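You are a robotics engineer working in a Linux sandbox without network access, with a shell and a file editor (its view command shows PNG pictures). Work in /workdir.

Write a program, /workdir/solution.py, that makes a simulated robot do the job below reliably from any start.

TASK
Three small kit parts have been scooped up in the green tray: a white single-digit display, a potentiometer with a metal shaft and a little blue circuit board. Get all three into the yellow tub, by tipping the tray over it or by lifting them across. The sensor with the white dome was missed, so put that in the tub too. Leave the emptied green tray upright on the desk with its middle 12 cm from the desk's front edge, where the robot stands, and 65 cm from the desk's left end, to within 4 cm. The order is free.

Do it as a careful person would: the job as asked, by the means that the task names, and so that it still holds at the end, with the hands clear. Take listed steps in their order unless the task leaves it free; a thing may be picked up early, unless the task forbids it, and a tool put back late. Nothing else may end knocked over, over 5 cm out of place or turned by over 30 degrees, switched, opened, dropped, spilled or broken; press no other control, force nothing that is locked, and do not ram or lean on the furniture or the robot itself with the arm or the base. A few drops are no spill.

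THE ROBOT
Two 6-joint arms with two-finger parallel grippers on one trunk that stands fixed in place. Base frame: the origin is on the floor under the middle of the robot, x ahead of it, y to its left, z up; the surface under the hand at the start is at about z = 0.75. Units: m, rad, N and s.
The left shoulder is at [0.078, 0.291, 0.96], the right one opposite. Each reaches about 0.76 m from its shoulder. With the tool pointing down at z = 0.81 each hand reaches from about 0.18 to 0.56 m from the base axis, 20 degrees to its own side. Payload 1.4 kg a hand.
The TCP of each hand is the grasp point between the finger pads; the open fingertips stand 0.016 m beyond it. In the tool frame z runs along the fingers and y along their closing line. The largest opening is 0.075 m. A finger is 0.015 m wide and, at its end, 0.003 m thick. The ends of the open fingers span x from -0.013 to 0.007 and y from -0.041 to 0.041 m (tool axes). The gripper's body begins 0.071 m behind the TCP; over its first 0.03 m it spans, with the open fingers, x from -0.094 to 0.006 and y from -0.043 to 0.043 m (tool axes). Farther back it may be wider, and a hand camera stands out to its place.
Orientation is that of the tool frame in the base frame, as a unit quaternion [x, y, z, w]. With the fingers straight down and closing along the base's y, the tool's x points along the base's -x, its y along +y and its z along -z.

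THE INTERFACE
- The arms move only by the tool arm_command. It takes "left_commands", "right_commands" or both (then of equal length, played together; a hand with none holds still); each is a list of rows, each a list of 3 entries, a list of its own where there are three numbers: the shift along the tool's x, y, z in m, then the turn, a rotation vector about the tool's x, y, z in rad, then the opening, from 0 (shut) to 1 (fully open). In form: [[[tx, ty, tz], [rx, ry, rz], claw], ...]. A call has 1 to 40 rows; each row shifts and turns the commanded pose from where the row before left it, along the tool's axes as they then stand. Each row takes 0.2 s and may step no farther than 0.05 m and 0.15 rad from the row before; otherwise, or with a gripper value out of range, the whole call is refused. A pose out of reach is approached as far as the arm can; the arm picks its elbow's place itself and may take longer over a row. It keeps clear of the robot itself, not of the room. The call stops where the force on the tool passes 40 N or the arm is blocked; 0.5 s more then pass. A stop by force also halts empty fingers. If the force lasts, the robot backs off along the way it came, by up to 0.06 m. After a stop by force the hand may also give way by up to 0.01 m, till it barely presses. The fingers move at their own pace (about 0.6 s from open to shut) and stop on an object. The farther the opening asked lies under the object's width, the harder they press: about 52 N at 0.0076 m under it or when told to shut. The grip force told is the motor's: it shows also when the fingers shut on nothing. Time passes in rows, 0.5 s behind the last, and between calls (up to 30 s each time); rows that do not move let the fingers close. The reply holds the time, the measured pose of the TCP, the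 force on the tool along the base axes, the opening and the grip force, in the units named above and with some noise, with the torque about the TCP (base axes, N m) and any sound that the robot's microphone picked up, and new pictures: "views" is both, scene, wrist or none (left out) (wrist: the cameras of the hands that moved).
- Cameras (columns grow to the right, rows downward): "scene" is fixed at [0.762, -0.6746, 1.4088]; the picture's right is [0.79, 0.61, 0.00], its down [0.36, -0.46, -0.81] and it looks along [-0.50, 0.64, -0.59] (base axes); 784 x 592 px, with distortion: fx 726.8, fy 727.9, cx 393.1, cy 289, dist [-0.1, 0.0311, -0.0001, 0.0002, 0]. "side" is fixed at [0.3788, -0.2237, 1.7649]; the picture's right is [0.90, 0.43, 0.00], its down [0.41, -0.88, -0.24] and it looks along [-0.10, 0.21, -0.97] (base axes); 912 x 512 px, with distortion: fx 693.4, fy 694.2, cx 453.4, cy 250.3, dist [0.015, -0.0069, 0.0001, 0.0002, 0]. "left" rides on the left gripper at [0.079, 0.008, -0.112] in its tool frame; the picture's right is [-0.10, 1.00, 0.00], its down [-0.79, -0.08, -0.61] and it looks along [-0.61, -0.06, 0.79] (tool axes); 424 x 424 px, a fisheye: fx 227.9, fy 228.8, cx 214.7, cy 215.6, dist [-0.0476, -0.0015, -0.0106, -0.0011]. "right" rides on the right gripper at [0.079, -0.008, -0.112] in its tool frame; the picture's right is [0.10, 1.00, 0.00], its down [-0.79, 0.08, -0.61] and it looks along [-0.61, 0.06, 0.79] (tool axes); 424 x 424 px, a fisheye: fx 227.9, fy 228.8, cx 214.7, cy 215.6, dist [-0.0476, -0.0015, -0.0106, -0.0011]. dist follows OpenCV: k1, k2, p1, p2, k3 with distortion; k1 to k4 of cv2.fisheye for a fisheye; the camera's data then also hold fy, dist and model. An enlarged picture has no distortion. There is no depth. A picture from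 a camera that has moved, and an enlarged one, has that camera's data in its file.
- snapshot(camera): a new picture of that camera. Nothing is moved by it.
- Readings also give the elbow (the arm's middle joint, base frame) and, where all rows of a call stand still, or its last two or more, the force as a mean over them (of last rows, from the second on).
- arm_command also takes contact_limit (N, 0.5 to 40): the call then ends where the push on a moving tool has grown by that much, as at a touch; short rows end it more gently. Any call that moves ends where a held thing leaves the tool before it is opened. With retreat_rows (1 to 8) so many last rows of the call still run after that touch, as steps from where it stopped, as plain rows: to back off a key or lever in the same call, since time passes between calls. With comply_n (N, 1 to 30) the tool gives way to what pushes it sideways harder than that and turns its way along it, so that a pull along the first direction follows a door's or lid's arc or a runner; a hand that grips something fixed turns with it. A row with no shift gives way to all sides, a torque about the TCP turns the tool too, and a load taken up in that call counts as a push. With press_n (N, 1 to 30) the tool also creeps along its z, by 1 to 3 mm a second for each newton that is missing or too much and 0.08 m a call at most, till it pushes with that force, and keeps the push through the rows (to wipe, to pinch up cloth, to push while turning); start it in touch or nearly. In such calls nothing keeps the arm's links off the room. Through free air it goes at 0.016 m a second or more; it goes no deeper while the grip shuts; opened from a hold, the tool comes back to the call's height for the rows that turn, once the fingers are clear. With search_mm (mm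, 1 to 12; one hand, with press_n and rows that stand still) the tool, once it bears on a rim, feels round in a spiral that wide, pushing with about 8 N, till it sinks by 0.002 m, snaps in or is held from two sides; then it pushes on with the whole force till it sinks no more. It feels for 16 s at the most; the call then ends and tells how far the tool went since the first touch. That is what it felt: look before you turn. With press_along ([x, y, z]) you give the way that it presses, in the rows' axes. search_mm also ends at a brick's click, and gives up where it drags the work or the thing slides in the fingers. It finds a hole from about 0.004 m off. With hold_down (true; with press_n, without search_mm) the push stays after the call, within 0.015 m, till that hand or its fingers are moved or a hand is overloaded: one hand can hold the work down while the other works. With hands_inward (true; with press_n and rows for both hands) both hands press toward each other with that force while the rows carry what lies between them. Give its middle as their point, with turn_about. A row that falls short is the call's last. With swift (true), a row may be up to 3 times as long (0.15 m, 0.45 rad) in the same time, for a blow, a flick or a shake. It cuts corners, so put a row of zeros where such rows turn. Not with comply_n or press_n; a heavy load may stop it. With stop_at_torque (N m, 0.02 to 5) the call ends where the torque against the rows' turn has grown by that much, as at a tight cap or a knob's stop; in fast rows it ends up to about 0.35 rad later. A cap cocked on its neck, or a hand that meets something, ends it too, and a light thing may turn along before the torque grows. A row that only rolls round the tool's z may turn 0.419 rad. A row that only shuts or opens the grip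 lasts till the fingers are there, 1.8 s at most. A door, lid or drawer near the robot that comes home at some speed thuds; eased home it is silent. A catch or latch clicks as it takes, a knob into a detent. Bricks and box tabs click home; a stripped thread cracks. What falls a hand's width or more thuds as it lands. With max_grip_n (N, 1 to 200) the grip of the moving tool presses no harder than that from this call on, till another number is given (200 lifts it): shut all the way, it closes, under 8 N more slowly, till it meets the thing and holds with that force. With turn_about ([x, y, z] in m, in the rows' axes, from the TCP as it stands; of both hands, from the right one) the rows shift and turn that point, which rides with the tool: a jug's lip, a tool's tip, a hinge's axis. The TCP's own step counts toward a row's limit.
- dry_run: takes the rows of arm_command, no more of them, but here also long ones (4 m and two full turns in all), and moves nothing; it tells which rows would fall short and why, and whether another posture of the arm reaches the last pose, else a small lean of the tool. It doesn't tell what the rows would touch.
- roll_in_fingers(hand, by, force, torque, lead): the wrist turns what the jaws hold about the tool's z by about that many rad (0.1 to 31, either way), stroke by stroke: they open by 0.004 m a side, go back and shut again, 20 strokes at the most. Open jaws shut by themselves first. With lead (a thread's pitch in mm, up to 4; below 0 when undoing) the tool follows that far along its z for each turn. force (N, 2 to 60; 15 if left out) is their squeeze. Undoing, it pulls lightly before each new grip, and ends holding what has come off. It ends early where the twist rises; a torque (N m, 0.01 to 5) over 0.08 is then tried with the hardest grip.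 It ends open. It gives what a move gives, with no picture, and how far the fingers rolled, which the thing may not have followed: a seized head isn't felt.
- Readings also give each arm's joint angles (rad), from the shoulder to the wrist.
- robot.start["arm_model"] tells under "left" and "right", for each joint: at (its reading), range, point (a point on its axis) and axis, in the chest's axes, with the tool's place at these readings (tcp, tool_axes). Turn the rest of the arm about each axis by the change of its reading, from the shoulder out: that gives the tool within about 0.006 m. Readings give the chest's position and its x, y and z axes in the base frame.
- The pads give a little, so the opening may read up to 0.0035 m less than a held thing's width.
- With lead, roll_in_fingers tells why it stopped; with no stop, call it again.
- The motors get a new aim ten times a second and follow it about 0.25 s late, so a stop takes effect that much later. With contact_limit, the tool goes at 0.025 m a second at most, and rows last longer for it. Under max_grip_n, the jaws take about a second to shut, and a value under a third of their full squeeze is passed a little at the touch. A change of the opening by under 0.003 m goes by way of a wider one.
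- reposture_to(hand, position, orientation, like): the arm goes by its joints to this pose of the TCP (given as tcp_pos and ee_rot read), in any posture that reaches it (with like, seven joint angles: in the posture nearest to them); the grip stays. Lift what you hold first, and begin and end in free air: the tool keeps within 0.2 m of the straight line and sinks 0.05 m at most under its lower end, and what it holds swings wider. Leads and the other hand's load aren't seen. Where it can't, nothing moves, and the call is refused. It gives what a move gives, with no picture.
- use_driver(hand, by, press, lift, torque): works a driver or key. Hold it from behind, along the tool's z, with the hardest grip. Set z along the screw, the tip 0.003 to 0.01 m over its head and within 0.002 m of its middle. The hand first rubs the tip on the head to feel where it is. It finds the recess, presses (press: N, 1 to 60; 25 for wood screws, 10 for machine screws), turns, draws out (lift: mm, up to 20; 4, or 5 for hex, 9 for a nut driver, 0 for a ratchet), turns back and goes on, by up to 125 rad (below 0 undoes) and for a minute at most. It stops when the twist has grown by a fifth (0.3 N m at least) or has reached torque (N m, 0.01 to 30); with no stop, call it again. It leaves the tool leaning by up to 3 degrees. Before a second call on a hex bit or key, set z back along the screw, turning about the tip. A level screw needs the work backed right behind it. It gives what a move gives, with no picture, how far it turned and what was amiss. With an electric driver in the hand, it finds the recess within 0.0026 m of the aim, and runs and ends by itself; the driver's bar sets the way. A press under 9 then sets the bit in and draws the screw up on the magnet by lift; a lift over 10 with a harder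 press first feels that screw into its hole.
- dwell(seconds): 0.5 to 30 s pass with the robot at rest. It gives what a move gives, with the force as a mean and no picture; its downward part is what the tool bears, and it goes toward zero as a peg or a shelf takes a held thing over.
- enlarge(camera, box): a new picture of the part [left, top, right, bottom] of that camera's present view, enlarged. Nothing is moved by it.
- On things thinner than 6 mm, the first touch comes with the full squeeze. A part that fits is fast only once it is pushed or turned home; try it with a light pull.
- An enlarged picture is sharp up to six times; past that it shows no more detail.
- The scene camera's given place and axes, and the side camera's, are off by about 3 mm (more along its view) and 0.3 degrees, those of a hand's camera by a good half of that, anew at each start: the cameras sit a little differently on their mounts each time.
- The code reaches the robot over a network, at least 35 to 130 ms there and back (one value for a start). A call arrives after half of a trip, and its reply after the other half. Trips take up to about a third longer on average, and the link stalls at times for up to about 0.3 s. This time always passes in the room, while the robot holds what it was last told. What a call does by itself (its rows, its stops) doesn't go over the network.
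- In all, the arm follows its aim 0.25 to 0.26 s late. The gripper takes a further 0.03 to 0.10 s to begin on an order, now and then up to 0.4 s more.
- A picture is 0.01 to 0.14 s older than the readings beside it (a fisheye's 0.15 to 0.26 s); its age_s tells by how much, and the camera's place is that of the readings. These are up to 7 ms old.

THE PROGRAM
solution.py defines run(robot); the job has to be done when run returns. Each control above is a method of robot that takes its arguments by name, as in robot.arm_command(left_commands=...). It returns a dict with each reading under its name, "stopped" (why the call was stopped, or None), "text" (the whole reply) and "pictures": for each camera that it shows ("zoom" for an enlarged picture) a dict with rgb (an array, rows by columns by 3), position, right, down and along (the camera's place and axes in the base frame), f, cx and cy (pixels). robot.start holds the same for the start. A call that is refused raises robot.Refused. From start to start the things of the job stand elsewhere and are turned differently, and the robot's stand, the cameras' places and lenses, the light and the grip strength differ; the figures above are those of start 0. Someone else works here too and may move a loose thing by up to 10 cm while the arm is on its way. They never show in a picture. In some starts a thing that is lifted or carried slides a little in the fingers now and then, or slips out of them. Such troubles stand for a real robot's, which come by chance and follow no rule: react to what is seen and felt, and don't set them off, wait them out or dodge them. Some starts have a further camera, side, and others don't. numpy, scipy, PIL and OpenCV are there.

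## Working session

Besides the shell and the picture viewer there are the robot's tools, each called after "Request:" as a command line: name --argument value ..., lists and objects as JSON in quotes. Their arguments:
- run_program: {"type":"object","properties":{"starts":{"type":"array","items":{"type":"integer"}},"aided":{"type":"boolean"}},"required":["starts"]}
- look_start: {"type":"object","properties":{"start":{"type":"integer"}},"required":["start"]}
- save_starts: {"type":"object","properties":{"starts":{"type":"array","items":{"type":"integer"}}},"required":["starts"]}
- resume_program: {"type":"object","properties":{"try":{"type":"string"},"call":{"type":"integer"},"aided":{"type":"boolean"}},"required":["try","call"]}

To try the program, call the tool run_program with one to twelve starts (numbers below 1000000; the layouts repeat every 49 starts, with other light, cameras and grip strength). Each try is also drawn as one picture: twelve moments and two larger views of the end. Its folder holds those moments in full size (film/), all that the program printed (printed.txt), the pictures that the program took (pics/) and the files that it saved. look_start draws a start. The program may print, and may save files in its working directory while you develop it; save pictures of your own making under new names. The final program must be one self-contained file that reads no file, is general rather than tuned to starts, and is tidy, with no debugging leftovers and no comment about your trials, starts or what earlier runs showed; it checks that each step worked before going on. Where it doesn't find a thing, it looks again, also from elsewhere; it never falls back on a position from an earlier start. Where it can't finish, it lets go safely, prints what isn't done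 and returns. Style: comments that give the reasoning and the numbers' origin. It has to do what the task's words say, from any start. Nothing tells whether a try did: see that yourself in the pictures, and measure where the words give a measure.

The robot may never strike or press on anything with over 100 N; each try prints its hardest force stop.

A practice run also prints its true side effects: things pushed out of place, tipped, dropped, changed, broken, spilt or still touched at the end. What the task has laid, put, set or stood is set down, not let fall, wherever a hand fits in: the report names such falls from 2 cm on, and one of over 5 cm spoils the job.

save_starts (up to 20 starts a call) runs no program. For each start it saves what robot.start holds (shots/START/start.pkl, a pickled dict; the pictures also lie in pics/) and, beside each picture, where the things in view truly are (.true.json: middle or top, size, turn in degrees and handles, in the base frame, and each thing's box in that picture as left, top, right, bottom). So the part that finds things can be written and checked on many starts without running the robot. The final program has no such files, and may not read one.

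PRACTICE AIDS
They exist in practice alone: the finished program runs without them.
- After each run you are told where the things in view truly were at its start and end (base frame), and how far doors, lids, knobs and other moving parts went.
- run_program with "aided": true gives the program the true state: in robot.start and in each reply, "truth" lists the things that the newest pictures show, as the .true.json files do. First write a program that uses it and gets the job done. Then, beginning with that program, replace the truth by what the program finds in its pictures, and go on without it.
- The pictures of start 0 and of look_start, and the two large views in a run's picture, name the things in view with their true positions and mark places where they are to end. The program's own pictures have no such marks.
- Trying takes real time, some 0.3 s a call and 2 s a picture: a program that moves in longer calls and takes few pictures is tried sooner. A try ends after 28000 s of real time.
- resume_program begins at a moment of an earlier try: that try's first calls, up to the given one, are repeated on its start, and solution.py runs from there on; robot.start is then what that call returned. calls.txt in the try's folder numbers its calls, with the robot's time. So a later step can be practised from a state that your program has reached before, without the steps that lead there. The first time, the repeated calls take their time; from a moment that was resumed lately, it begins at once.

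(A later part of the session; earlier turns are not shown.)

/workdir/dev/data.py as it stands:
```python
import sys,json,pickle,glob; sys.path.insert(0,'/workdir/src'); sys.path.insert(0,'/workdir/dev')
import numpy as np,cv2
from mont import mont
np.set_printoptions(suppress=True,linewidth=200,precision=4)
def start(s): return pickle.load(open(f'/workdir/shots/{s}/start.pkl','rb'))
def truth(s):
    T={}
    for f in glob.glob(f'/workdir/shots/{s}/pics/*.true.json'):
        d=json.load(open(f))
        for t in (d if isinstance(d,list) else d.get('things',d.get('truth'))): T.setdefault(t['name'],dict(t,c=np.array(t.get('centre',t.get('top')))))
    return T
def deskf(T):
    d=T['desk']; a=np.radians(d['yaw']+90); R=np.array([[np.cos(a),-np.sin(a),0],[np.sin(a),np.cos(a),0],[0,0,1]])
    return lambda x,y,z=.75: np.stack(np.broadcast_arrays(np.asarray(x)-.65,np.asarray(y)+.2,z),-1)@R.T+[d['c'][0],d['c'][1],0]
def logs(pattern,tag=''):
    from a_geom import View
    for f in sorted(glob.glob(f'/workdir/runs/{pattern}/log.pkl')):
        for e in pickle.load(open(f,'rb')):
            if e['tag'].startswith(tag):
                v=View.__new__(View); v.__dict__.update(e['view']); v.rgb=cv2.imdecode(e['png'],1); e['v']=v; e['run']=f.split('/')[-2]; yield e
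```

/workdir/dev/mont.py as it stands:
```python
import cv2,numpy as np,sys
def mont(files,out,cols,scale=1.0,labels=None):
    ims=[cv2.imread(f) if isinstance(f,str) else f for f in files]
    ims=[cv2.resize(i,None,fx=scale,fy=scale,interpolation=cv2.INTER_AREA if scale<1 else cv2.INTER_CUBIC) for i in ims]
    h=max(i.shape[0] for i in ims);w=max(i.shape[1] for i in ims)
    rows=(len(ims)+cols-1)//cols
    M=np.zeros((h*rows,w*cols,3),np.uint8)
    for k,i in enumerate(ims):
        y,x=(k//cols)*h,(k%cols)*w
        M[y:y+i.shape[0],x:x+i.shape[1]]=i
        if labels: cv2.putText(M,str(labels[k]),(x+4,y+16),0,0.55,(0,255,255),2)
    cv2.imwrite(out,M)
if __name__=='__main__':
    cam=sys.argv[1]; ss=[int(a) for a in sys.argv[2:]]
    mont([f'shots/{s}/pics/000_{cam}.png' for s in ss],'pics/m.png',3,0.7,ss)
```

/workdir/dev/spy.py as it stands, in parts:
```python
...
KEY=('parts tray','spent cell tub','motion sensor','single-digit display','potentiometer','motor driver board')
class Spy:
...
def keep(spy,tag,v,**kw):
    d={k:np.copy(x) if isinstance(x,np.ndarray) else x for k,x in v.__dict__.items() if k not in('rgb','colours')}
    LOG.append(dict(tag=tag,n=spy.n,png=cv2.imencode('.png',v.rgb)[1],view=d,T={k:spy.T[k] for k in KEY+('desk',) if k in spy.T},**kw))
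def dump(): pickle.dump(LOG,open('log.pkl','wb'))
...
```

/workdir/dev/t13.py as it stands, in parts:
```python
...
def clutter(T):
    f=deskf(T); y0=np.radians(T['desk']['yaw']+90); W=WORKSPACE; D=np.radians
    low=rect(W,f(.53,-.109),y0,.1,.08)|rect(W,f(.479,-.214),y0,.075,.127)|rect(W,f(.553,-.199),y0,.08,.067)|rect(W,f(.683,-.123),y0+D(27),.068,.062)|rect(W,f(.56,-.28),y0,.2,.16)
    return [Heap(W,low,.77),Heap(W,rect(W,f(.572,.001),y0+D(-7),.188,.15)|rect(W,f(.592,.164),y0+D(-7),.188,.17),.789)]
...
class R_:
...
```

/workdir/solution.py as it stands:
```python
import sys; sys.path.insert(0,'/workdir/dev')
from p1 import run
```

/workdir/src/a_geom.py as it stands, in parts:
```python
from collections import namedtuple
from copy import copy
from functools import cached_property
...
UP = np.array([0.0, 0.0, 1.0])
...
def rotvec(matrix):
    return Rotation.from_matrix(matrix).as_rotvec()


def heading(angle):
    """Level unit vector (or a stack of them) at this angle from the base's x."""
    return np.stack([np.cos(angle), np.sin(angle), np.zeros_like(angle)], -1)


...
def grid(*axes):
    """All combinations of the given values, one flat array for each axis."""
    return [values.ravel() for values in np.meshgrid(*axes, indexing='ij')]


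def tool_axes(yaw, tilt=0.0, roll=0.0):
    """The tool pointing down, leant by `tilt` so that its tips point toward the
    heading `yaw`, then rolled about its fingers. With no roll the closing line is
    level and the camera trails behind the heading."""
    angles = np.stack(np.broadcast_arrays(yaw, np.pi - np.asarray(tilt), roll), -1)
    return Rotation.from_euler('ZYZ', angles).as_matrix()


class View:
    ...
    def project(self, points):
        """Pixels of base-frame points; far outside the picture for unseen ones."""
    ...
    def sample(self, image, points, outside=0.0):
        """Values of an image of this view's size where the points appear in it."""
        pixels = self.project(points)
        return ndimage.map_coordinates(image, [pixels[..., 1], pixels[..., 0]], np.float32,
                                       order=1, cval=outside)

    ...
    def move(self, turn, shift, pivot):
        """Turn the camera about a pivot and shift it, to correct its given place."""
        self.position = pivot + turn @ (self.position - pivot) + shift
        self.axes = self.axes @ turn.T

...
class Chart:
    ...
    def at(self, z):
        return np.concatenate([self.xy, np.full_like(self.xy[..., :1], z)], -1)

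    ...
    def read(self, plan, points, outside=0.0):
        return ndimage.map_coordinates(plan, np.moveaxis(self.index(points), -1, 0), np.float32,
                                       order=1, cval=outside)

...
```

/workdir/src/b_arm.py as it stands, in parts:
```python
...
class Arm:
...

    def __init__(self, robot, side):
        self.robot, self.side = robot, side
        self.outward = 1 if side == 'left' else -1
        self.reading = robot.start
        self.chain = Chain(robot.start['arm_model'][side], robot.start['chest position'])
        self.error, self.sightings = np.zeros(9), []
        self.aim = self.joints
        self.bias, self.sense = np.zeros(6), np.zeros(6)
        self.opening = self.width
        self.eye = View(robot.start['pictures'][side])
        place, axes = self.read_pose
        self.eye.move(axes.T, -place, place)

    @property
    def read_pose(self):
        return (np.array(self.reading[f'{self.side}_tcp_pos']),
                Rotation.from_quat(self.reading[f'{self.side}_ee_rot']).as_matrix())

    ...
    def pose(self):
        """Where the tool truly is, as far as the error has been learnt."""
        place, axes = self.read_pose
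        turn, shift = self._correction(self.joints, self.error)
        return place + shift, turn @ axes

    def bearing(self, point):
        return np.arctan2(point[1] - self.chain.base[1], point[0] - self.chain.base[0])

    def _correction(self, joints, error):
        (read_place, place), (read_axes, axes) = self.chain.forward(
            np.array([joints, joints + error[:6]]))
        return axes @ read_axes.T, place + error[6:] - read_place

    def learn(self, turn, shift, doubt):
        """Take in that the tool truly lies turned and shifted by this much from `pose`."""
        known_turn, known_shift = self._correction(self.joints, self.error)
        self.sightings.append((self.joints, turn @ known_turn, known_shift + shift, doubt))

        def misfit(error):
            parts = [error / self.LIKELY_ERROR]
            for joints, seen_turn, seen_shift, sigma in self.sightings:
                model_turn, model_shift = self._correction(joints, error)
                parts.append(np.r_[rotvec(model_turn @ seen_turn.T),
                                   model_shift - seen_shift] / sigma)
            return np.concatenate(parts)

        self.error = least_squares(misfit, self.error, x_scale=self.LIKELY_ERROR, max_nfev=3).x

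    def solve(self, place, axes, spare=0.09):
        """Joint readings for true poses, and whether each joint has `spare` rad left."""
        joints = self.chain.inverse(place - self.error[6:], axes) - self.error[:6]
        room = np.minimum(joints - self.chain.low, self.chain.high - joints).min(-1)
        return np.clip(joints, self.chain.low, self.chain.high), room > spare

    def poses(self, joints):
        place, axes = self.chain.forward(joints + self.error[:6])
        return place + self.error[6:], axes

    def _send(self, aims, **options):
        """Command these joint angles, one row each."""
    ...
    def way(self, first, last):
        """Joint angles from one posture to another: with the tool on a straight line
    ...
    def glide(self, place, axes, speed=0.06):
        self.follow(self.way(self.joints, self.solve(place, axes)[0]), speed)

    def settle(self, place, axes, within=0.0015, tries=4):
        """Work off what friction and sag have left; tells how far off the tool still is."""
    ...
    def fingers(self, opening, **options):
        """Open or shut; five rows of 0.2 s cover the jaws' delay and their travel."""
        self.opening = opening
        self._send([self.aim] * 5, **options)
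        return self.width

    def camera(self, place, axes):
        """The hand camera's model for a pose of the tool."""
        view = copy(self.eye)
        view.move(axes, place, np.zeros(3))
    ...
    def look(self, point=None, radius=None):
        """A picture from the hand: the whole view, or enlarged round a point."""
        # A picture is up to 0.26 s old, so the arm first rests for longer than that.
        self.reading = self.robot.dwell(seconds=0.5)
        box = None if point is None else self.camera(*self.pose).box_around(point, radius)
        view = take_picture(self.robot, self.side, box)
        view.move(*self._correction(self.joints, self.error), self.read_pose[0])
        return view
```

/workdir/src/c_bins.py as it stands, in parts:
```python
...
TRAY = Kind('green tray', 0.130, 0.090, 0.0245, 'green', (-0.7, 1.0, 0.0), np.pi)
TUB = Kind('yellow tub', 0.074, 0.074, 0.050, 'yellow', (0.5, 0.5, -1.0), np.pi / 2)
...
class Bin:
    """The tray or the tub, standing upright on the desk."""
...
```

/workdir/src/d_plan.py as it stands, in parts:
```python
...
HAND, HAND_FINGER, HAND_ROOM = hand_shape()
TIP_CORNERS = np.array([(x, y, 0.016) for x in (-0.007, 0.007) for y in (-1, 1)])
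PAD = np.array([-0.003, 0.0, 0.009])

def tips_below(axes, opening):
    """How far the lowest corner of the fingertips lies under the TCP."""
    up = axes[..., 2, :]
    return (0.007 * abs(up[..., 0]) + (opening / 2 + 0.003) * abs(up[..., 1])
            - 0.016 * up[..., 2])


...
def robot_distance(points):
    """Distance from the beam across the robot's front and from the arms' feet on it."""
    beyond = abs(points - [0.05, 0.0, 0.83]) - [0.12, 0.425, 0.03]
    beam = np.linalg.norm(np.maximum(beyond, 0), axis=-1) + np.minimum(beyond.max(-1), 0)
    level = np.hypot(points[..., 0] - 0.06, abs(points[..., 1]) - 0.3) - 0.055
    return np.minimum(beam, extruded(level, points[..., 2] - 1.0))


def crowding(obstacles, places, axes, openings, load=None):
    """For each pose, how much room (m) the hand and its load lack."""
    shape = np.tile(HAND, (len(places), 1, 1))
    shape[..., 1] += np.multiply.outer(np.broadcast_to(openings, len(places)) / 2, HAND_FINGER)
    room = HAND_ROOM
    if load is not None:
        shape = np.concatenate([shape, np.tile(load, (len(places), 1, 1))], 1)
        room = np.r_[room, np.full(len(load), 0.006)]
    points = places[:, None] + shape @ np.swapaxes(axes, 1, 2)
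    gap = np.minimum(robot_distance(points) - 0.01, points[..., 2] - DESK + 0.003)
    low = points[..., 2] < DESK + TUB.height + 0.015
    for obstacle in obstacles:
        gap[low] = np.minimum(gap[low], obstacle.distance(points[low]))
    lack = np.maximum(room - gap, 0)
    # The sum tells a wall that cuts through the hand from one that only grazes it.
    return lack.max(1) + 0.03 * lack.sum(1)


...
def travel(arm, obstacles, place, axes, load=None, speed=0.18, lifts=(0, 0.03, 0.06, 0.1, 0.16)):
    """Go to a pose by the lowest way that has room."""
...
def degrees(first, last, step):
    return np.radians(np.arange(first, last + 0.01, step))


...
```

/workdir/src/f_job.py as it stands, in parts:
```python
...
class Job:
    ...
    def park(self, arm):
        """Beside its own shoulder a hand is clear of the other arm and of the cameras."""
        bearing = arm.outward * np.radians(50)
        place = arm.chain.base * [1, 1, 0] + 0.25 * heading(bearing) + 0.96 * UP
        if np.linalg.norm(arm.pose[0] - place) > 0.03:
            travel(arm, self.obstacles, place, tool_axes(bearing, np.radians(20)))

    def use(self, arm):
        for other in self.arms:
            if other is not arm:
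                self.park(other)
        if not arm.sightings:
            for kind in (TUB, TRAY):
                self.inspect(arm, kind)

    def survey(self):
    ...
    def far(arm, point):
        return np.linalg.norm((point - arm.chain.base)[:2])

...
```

View /workdir/pics/m.png

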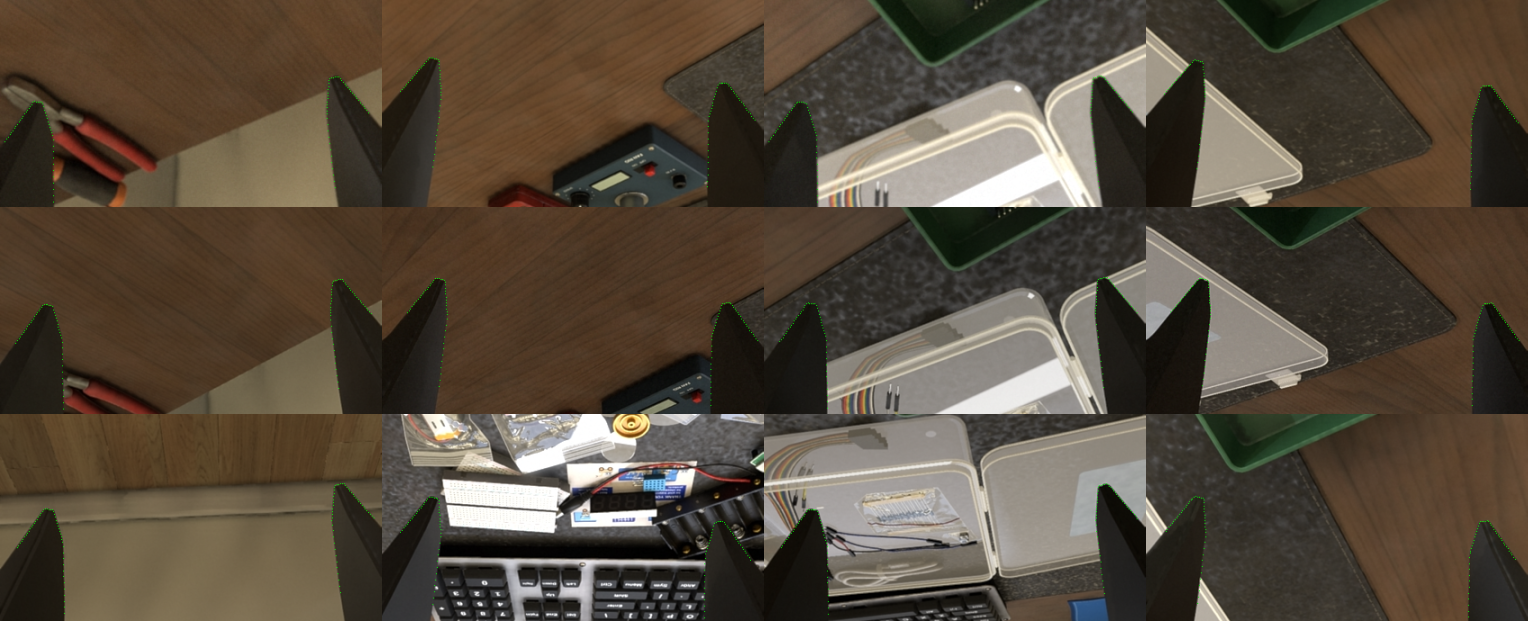

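```bash
cd /workdir; python - <<'E'
import re
s=open('src/b_arm.py').read()
s=s.replace('''        self.eye.move(axes.T, -place, place)

''','''        self.eye.move(axes.T, -place, place)
        self.eye_error = np.zeros(3)

''')
s=s.replace('''        view.move(*self._correction(self.joints, self.error), self.read_pose[0])
        return view
''','''        turn, shift = self._correction(self.joints, self.error)
        view.move(turn, shift + self.pose[1] @ self.eye_error, self.read_pose[0])
        return view

    def check_eye(self):
        """The camera sits up to 5 mm off its given place on the hand. Where the open
        fingertips show in its picture tells by how much."""
        place, axes = self.pose
        view = self.look(place + 0.012 * axes[:, 2], 0.048)
        view.move(axes.T, -place, place)
        light = ndimage.gaussian_filter(np.log(view.rgb.mean(-1) + 8), 0.5)
        shares = np.linspace(0.04, 0.96, 12)[:, None, None]
        edges = np.diff(self.TIP_OUTLINE, axis=0)
        points = (self.TIP_OUTLINE[:-1] + shares * edges + [0, self.width / 2, 0]).reshape(-1, 3)
        points, edges = (np.vstack([one, one * [1, -1, 1]])
                         for one in (points, np.tile(edges, (len(shares), 1))))
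        normals = np.cross(edges, points - view.position)
        normals /= np.linalg.norm(normals, axis=1, keepdims=True)
        # Along the line of sight a shift shows less, so the steps are longer that way.
        sight = points.mean(0) - view.position
        sight /= np.linalg.norm(sight)
        directions = np.array([np.cross([0, 1, 0], sight), [0, 1, 0], 2 * sight])
        shift = np.zeros(3)
        for step, count in ((0.0008, 7), (0.0002, 4)):
            steps = step * np.arange(-count, count + 1)
            shifts = shift + np.stack(grid(steps, steps, steps[2:-2]), -1) @ directions
            inside, outside = (view.sample(light, points - shifts[:, None] + side * normals)
                               for side in (-0.0005, 0.0005))
            contrast = np.tanh(2 * abs(inside - outside)).mean(1)
            shift = shifts[contrast.argmax()]
        if contrast.max() > 0.45:
            self.eye_error = self.eye_error + shift
            self.eye.position = view.position + shift
        return contrast.max() > 0.45
''')
s=s.replace('''
    def __init__(self, robot, side):''','''    # A fingertip's outline as its camera sees it: tool axes, y from the face of the pad.
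    TIP_OUTLINE = np.array([(-19.1, 0, -1.4), (-5.6, 0, 14.2), (5.7, 0, 14.1),
                            (5.9, 2.4, 14.6), (4.6, 6.4, -1.4)]) / 1000

    def __init__(self, robot, side):''')
s=s.replace('''        self.opening = opening
        self._send([self.aim] * 5, **options)
        return self.width''','''        self.opening = opening
        # A thing that shifts between the closing jaws stops the call, but not the jaws.
        for _ in range(3):
            with suppress(Trouble):
                self._send([self.aim] * 5, **options)
                break
        return self.width''')
open('src/b_arm.py','w').write(s)
s=open('src/a_geom.py').read()
s=s.replace("from copy import copy","from contextlib import suppress\nfrom copy import copy")
open('src/a_geom.py','w').write(s)
s=open('src/d_plan.py').read()
s=s.replace("TIP_CORNERS = np.array([(x, y, 0.016) for x in (-0.007, 0.007) for y in (-1, 1)])\n","")
s=s.replace('''    return (0.007 * abs(up[..., 0]) + (opening / 2 + 0.003) * abs(up[..., 1])
            - 0.016 * up[..., 2])''','''    return (0.006 * abs(up[..., 0]) + (opening / 2 + 0.003) * abs(up[..., 1])
            - 0.0145 * up[..., 2])''')
s=s.replace("abs(points[..., 1]) - 0.3) - 0.055","abs(points[..., 1]) - 0.3) - 0.045")
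s=s.replace("robot_distance(points) - 0.01,","robot_distance(points) + 0.003,")
open('src/d_plan.py','w').write(s)
s=open('src/f_job.py').read()
s=s.replace('''        if np.linalg.norm(arm.pose[0] - place) > 0.03:
''','''        at, axes = arm.pose
        if self.far(arm, at) < 0.22 and at[2] > 0.9:
            # Folded so tightly, the hand would sweep its camera through the shoulder.
            arm.glide(at + 0.08 * heading(arm.bearing(at)) + 0.04 * UP, axes, speed=0.12)
        if np.linalg.norm(at - place) > 0.03:
''')
s=s.replace('''        if not arm.sightings:
            for kind''','''        if not arm.sightings:
            self.park(arm)
            arm.check_eye()
            for kind''')
open('src/f_job.py','w').write(s)
E
cat > dev/p2.py <<'E'
from oracle import *
def run(robot):
    S=Spy(robot); J=Job(S); T=S.T
    tb=lambda k,n:Bin(k,T[n]['c'],np.radians(T[n]['yaw']))
    J.bins={TRAY:tb(TRAY,KEY[0]),TUB:tb(TUB,KEY[1])}; J.clutter=clutter(T); D=np.radians
    for a in J.arms: J.park(a)
    t=T['motion sensor']
    if J.far(J.arms[1],t['c'])>.7:
        a=J.arms[0]; J.use(a); spot=np.array([.42,-.2,.75]); print(a.eye_error*1000); J.use(J.arms[1]); J.use(a)
        for tilt,roll,op in((25,0,.03),(45,0,.03),(52,0,.03),(62,0,.03),(62,30,.03),(62,-30,.03),(62,55,0.004),(62,-55,0.004),(62,80,0.004)):
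            R=tool_axes(a.bearing(spot),D(tilt),D(roll)); a.opening=op; pts=HAND.copy(); pts[:,1]+=HAND_FINGER*op/2; low=-(pts@R[2]).min(); p=spot+UP*low
            travel(a,J.obstacles,p+.04*UP,R); a.glide(p+.008*UP,R); a.settle(p+.008*UP,R,.001); o=[]
            for h in np.arange(.004,-.03,-.003):
                a.glide(p+h*UP,R,.02); q,Q=a.pose; o.append(q[2]-.75)
                if q[2]-p[2]-h>.006: break
            print(tilt,roll,'model low %.1f tips %.1f'%(low*1000,tips_below(R,op)*1000),'z',(np.array(o[-4:])*1000).round(1),'dR',np.degrees(rotvec(R.T@Q)).round(1)); a.glide(p+.05*UP,R)
    else:
        a=J.arms[1]; J.use(a); print(a.eye_error*1000)
        for turn,zs in((0,(.773,.769,.765,.757)),(-90,(.773,.769,.765,.757))):
          for z in zs:
            t=T['motion sensor']; c=t['c']; yaw=D(t['yaw']+90+turn); R=tool_axes(yaw,D(33))
            op=.046; p=c-R@[0,0,.012]; p[2]=z+tips_below(R,op); a.opening=op
            if not a.solve(p,R,.02)[1]: print('unreach',turn); break
            travel(a,J.obstacles,p+.035*UP,R); keep(S,'hover motion',a.look(c,.04),pose=a.pose); a.settle(p+.03*UP,R,.001); a.glide(p,R,.03); e=a.settle(p,R,.001,2)
            w=a.fingers(0,max_grip_n=6); keep(S,'grip motion',a.look(c,.04),pose=a.pose); t=T['motion sensor']; print(turn,z,'err %.1f'%(e*1000),'w',w,a.width,t['c'],t['yaw'],t.get('tilt')); a.fingers(op); a.glide(p+.035*UP,R)
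    dump()
E
echo "import sys; sys.path.insert(0,'/workdir/dev')
from p2 import run" > solution.py; cd dev; python -c "import p2"
```

```text
(no output)
```

Request:
run_program --starts '[8,0]' --aided true

```text
start 8: the program ran to its end; ended at 182 s after 117 calls; force stops 0; side effects: none; picture: runs/012_start8/film.png
truly, at the start (base frame, m): motion sensor middle [0.719, -0.007, 0.764], turned -34.0 degrees; spent cell tub top [0.374, 0.068, 0.752], turned 136.0 degrees; motor driver board middle [0.537, 0.2, 0.76], turned -90.0 degrees; single-digit display middle [0.475, 0.197, 0.759], turned -90.0 degrees; potentiometer middle [0.506, 0.205, 0.762], turned -90.0 degrees; parts tray middle [0.493, 0.21, 0.763], turned 0.0 degrees; desk middle [0.75, -0.1, 0.375], turned -90.0 degrees; spent cell tub middle [0.374, 0.068, 0.775], turned 136.0 degrees; potentiometer shaft middle [0.518, 0.2, 0.762], turned to 0.0 degrees (shut 0.0, open 300.0); fan rig switch middle [0.599, -0.57, 0.779], slid to 0.0 (shut 0.0, open 0.008); fresh alkaline cell middle [0.657, -0.39, 0.761], turned -90.0 degrees; sleeved remote control middle [0.62, -0.244, 0.756], turned -168.0 degrees; jumper wire middle [0.634, 0.071, 0.755], turned 0.0 degrees; jumper wire middle [0.638, 0.074, 0.755], turned 0.0 degrees; fresh alkaline cell middle [0.674, -0.39, 0.761], turned -90.0 degrees; fan rig shaft middle [0.638, -0.624, 0.821], turned to 0.0 degrees (shut 0.0, open 360.0)
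truly, at the end (base frame, m): motion sensor middle [0.719, -0.007, 0.764], turned -34.0 degrees; spent cell tub top [0.374, 0.068, 0.752], turned 136.0 degrees; motor driver board middle [0.537, 0.2, 0.76], turned -90.0 degrees; single-digit display middle [0.475, 0.197, 0.759], turned -90.0 degrees; potentiometer middle [0.506, 0.205, 0.762], turned -90.0 degrees; parts tray middle [0.493, 0.21, 0.763], turned 0.0 degrees; desk middle [0.75, -0.1, 0.375], turned -90.0 degrees; sealed character display pack middle [0.579, -0.115, 0.761], turned 0.0 degrees; sleeved remote control middle [0.62, -0.244, 0.756], turned -168.0 degrees; sealed diode pack middle [0.653, -0.099, 0.758], turned 0.0 degrees; zip bag with a servo middle [0.673, -0.168, 0.76], turned 0.0 degrees; zip bag with a motor middle [0.684, -0.237, 0.76], turned 0.0 degrees; ultrasonic sensor middle [0.646, -0.059, 0.759], turned -105.0 degrees; spent cell tub middle [0.374, 0.068, 0.775], turned 136.0 degrees; propeller middle [0.688, -0.108, 0.757], turned 0.0 degrees; sealed controller board pack middle [0.636, -0.01, 0.76], turned 0.0 degrees
truly, parts that move: potentiometer shaft turns from 0 (shut) to 300 (open) degrees: 0 at the start, 0 to 0 on the way, 0 at the end; fan rig switch slides from 0 (shut) to 8 (open) mm: 0 at the start, 0 to 0 on the way, 0 at the end; fan rig shaft turns from 0 (shut) to 360 (open) degrees: 0 at the start, 0 to 0 on the way, 0 at the end; speed knob turns from 0 (shut) to 270 (open) degrees: 0 at the start, 0 to 0 on the way, 0 at the end; kit box lid turns from 0 (shut) to 186 (open) degrees: 186 at the start, 186 to 186 on the way, 186 at the end; left kit box clip turns from 0 (shut) to 80 (open) degrees: 80 at the start, 80 to 80 on the way, 80 at the end
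[-1.364   0.6582 -2.3071]
25 0 model low 17.5 tips 15.7 z [-2.2 17.7 17.4 17. ] dR [0.1 4.8 0.1]
45 0 model low 16.3 tips 14.5 z [17.2 18.1 19.  18.1] dR [ 0.   0.2 -0.2]
52 0 model low 15.4 tips 13.7 z [16.9 15.7 15.4 15.3] dR [ 0.2 -0.6 -0. ]
62 0 model low 32.9 tips 12.1 z [35.9 33.6 33.6 33.4] dR [ 0.  -0.4 -0.1]
62 30 model low 29.0 tips 19.3 z [21.1 20.7 20.7 20.7] dR [-0.6 -0.3 -0.1]
62 -30 model low 29.0 tips 19.3 z [35.  31.2 29.3 28.5] dR [ 0.5 -0.5 -0.1]
62 55 model low 14.7 tips 13.5 z [15.4 14.4 14.4 13.9] dR [-0.7 -0.6  0. ]
62 -55 model low 14.7 tips 13.5 z [14.7 14.7 13.6 13.3] dR [ 0.7 -0.5  0.2]
62 80 model low 12.9 tips 12.1 z [13.1 12.3 11.9 11.8] dR [-1.1 -0.1 -0.1]

start 0: the program ran to its end; ended at 113 s after 78 calls; force stops 0; side effects: none; picture: runs/012_start0/film.png
truly, at the start (base frame, m): motion sensor middle [0.619, -0.107, 0.764], turned -34.0 degrees; spent cell tub top [0.281, -0.13, 0.752], turned 21.0 degrees; motor driver board middle [0.437, 0.1, 0.76], turned -90.0 degrees; single-digit display middle [0.375, 0.097, 0.759], turned -90.0 degrees; potentiometer middle [0.406, 0.105, 0.762], turned -90.0 degrees; parts tray middle [0.392, 0.11, 0.763], turned 0.0 degrees; desk middle [0.65, -0.2, 0.375], turned -90.0 degrees; remote right key middle [0.515, -0.37, 0.759], slid to -0.0 (shut 0.0, open 0.0); remote three key middle [0.511, -0.352, 0.759], slid to -0.0 (shut 0.0, open 0.0); remote six key middle [0.509, -0.342, 0.759], slid to -0.0 (shut 0.0, open 0.0); remote nine key middle [0.506, -0.332, 0.759], slid to -0.0 (shut 0.0, open 0.0); remote hash key middle [0.504, -0.322, 0.759], slid to -0.0 (shut 0.0, open 0.0); remote up key middle [0.529, -0.378, 0.759], slid to -0.0 (shut 0.0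, open 0.0); remote ok key middle [0.526, -0.368, 0.759], slid to -0.0 (shut 0.0, open 0.0); remote down key middle [0.524, -0.359, 0.759], slid to -0.0 (shut 0.0, open 0.0); remote two key middle [0.521, -0.349, 0.759], slid to -0.0 (shut 0.0, open 0.0)
truly, at the end (base frame, m): motion sensor middle [0.622, -0.12, 0.764], turned -15.0 degrees; spent cell tub top [0.281, -0.13, 0.752], turned 21.0 degrees; motor driver board middle [0.437, 0.1, 0.76], turned -90.0 degrees; single-digit display middle [0.375, 0.097, 0.759], turned -90.0 degrees; potentiometer middle [0.406, 0.105, 0.762], turned -90.0 degrees; parts tray middle [0.392, 0.11, 0.763], turned 0.0 degrees; desk middle [0.65, -0.2, 0.375], turned -90.0 degrees; contact spring middle [0.657, -0.126, 0.761], slid to -0.0 (shut 0.0, open 0.008); jumper wire middle [0.622, -0.06, 0.757], turned -2.0 degrees; contact spring middle [0.672, -0.153, 0.761], slid to -0.0 (shut 0.0, open 0.008); black battery lead middle [0.637, -0.18, 0.755]; red battery lead middle [0.64, -0.181, 0.755]; contact spring middle [0.685, -0.094, 0.761], slid to -0.0 (shut 0.0, open 0.008); battery holder middle [0.685, -0.137, 0.76], turned 28.0 degrees; humidity sensor middle [0.648, -0.195, 0.755], turned 3.0 degrees; contact spring middle [0.699, -0.121, 0.761], slid to -0.0 (shut 0.0, open 0.008)
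truly, parts that move: remote right key slides from 0 (shut) to 0 (open) mm: -0 at the start, -0 to -0 on the way, -0 at the end; remote three key slides from 0 (shut) to 0 (open) mm: -0 at the start, -0 to -0 on the way, -0 at the end; remote six key slides from 0 (shut) to 0 (open) mm: -0 at the start, -0 to -0 on the way, -0 at the end; remote nine key slides from 0 (shut) to 0 (open) mm: -0 at the start, -0 to -0 on the way, -0 at the end; remote hash key slides from 0 (shut) to 0 (open) mm: -0 at the start, -0 to -0 on the way, -0 at the end; remote up key slides from 0 (shut) to 0 (open) mm: -0 at the start, -0 to -0 on the way, -0 at the end; remote ok key slides from 0 (shut) to 0 (open) mm: -0 at the start, -0 to -0 on the way, -0 at the end; remote down key slides from 0 (shut) to 0 (open) mm: -0 at the start, -0 to -0 on the way, -0 at the end
[-0.9365 -0.3106 -2.9754]
0 0.773 err 2.9 w 0.0 0.0 [ 0.625 -0.104  0.764] -17.0 0
unreach 0
-90 0.773 err 4.8 w 0.0054 0.0054 [ 0.622 -0.117  0.764] -16.0 0
-90 0.769 err 3.2 w 0.0261 0.0261 [ 0.622 -0.119  0.765] -16.0 2
-90 0.765 err 0.8 w 0.0294 0.0294 [ 0.622 -0.12   0.766] -15.0 5
-90 0.757 err 1.0 w 0.0342 0.0342 [ 0.622 -0.12   0.764] -15.0 1
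```

```bash
cd /workdir/dev; cat ../runs/012_start8/notes.txt | cut -c1-260 | head -12;  cat ../runs/012_start0/notes.txt | cut -c1-200; sed -n 28,42p ../runs/012_start8/calls.txt | cut -c1-200; cat > t20.py <<'E'
from data import *
from d_plan import *
ims=[];lab=[]
for e in logs('012_start0'):
    im=e['v'].rgb[...,::-1].copy(); t=e['T']['motion sensor']; v=e['v']; R=rot(UP*np.radians(t['yaw']))
    for q in v.project(np.array([(x,y,-.001) for x in(-.012,.012) for y in(-.016,.016)]+[(0,0,.012)])@R.T+t['c']): cv2.circle(im,tuple(q.round().astype(int).tolist()),3,(0,0,255),-1)
    ims.append(cv2.resize(im,(424,int(424*im.shape[0]/im.shape[1])))[:424]); lab.append(e['tag'][:10]+' %d'%e['n'])
print(len(ims)); mont(ims,'../pics/m.png',4,.85,lab)
E
python t20.py
```

```text
 34.2 #21    MOVED motion sensor [ 0.619 -0.107  0.764] -> [ 0.625 -0.104  0.764] -17.0 0
 53.1 #34    MOVED motion sensor [ 0.625 -0.104  0.764] -> [ 0.622 -0.117  0.764] -16.0 0
28 57.0 s arm_command
29 59.2 s arm_command
30 61.5 s arm_command
31 63.7 s arm_command
32 65.5 s arm_command
33 68.0 s arm_command
34 69.2 s arm_command
35 70.0 s arm_command
36 70.8 s arm_command
37 71.7 s arm_command
38 72.5 s arm_command
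39 73.5 s arm_command
40 74.6 s arm_command
41 75.6 s arm_command
42 76.9 s arm_command
10
```

View /workdir/pics/m.png

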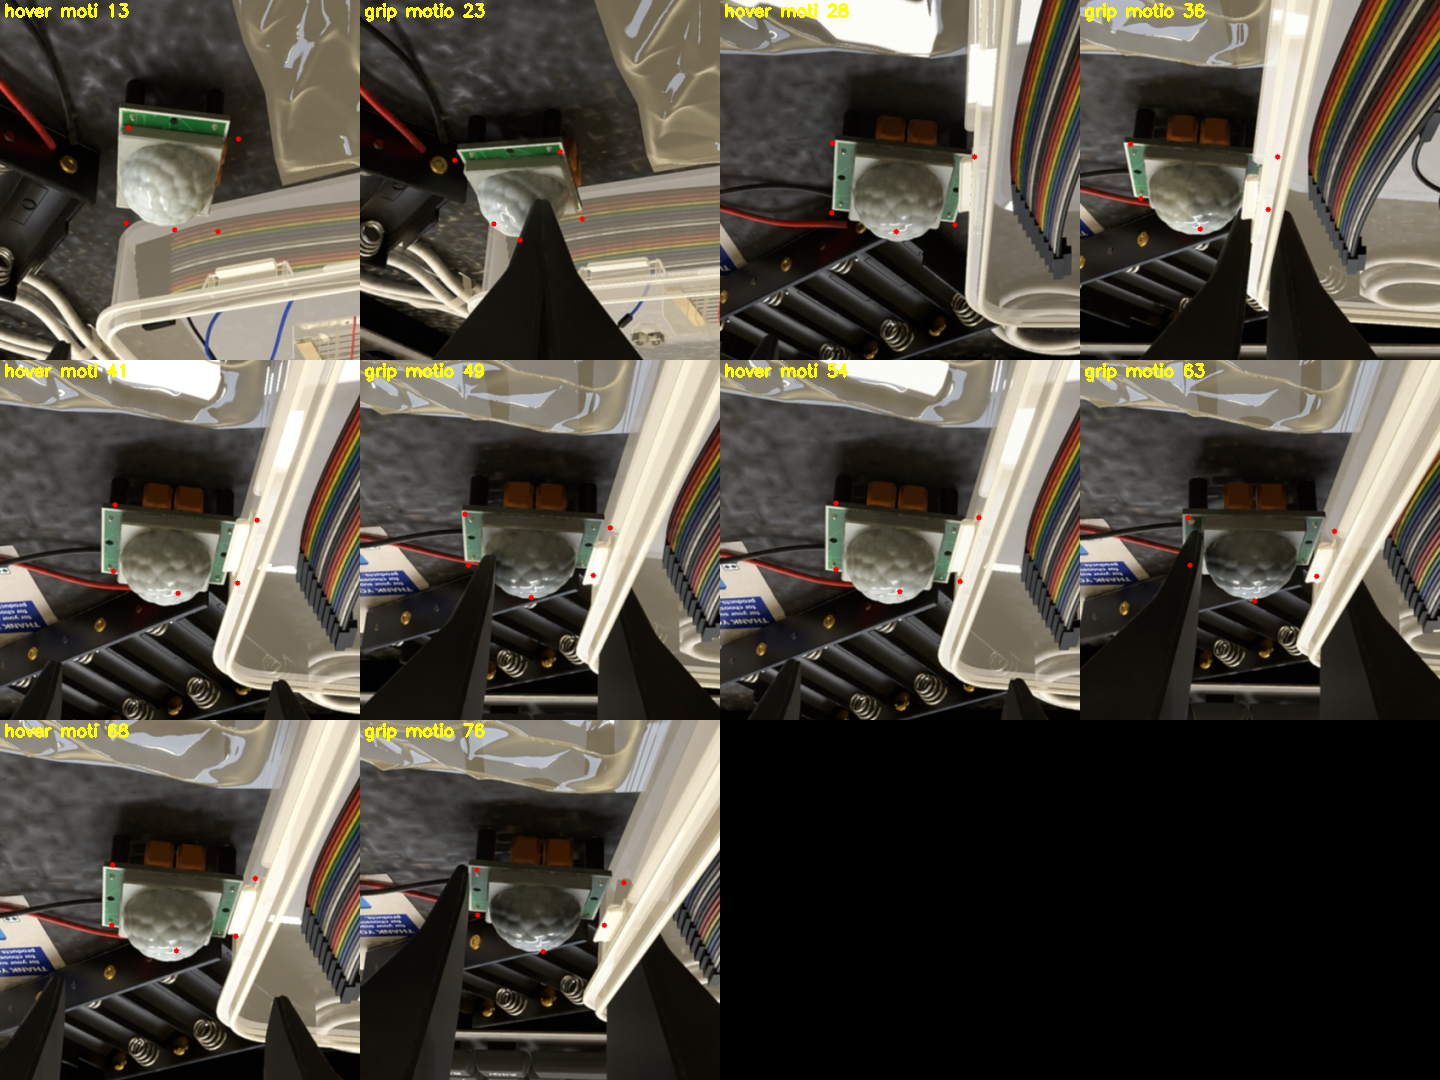

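```bash
cd /workdir/dev; cat > t22.py <<'E'
from t13 import *
import warnings; warnings.simplefilter('ignore')
rs=[]
for s in range(49):
    T=truth(s); f=deskf(T); c=f(.619,-.107); rs.append((round(np.hypot(c[0]-.06,c[1]+.3),3),round(np.hypot(c[0]-.06,c[1]-.3),3),s,int(T['desk']['yaw'])))
print(sorted(rs)[::-1][:24])
a=Arm(R_(start(8)),'right'); print(a.chain.upper,a.chain.fore,a.chain.neck,a.chain.wrist_to_tcp,a.chain.shoulder,a.chain.low,a.chain.high,a.chain.at,a.chain.zero)
c=np.array([.719,-.007,.7665])
for short in(0,.006,.012):
  for yaw in(0,10,20):
    o=[]
    for spare in(.09,.2,.3,0.001):
        t=np.radians(np.arange(40,70,.5)); R=tool_axes(a.bearing(c)+np.radians(yaw),t); p=c-R@[0,0,.0115]-heading(a.bearing(c))*short; ok=a.solve(p,R,spare)[1]; o.append(np.degrees(t[ok][0]) if ok.any() else 0)
    print(short,yaw,np.round(o,1))
E
python t22.py
```

```text
[(np.float64(0.721), np.float64(0.727), 25, -90), (np.float64(0.721), np.float64(0.727), 23, -90), (np.float64(0.721), np.float64(0.727), 11, -90), (np.float64(0.721), np.float64(0.727), 8, -90), (np.float64(0.702), np.float64(0.749), 47, -90), (np.float64(0.702), np.float64(0.749), 45, -90), (np.float64(0.702), np.float64(0.749), 26, -90), (np.float64(0.702), np.float64(0.749), 1, -90), (np.float64(0.687), np.float64(0.775), 32, -90), (np.float64(0.687), np.float64(0.775), 7, -90), (np.float64(0.676), np.float64(0.682), 34, -90), (np.float64(0.676), np.float64(0.682), 22, -90), (np.float64(0.656), np.float64(0.706), 38, -90), (np.float64(0.656), np.float64(0.706), 30, -90), (np.float64(0.656), np.float64(0.706), 24, -90), (np.float64(0.656), np.float64(0.706), 19, -90), (np.float64(0.656), np.float64(0.706), 15, -90), (np.float64(0.656), np.float64(0.706), 13, -90), (np.float64(0.656), np.float64(0.706),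 9, -90), (np.float64(0.656), np.float64(0.706), 5, -90), (np.float64(0.639), np.float64(0.732), 44, -90), (np.float64(0.639), np.float64(0.732), 4, -90), (np.float64(0.639), np.float64(0.732), 3, -90), (np.float64(0.631), np.float64(0.638), 10, -90)]
0.26403236544029973 0.2522583794445687 0.0740468002349031 [ 0.0439 -0.      0.1662] [ 0.0791 -0.3063  0.9599] [-2.5831 -1.5359  0.2997 -1.5359  0.0349 -2.0595] [3.0194 2.0595 3.0543 1.5359 3.1067 2.0595] [-0.3215  0.1115  1.6764  1.3551  1.58   -0.3182] [-0.3214  0.1111  1.4367  1.5951 -0.0093 -0.3181]
0 0 [57.  58.  59.5 56.5]
0 10 [58.  59.  60.5 57.5]
0 20 [61.  62.5 64.  60.5]
0.006 0 [55.  56.  57.5 54.5]
0.006 10 [56.  57.  58.5 55.5]
0.006 20 [59.  60.  61.5 58.5]
0.012 0 [53.  54.  55.5 53. ]
0.012 10 [54.  55.  56.  53.5]
0.012 20 [56.5 57.5 59.  56. ]
```

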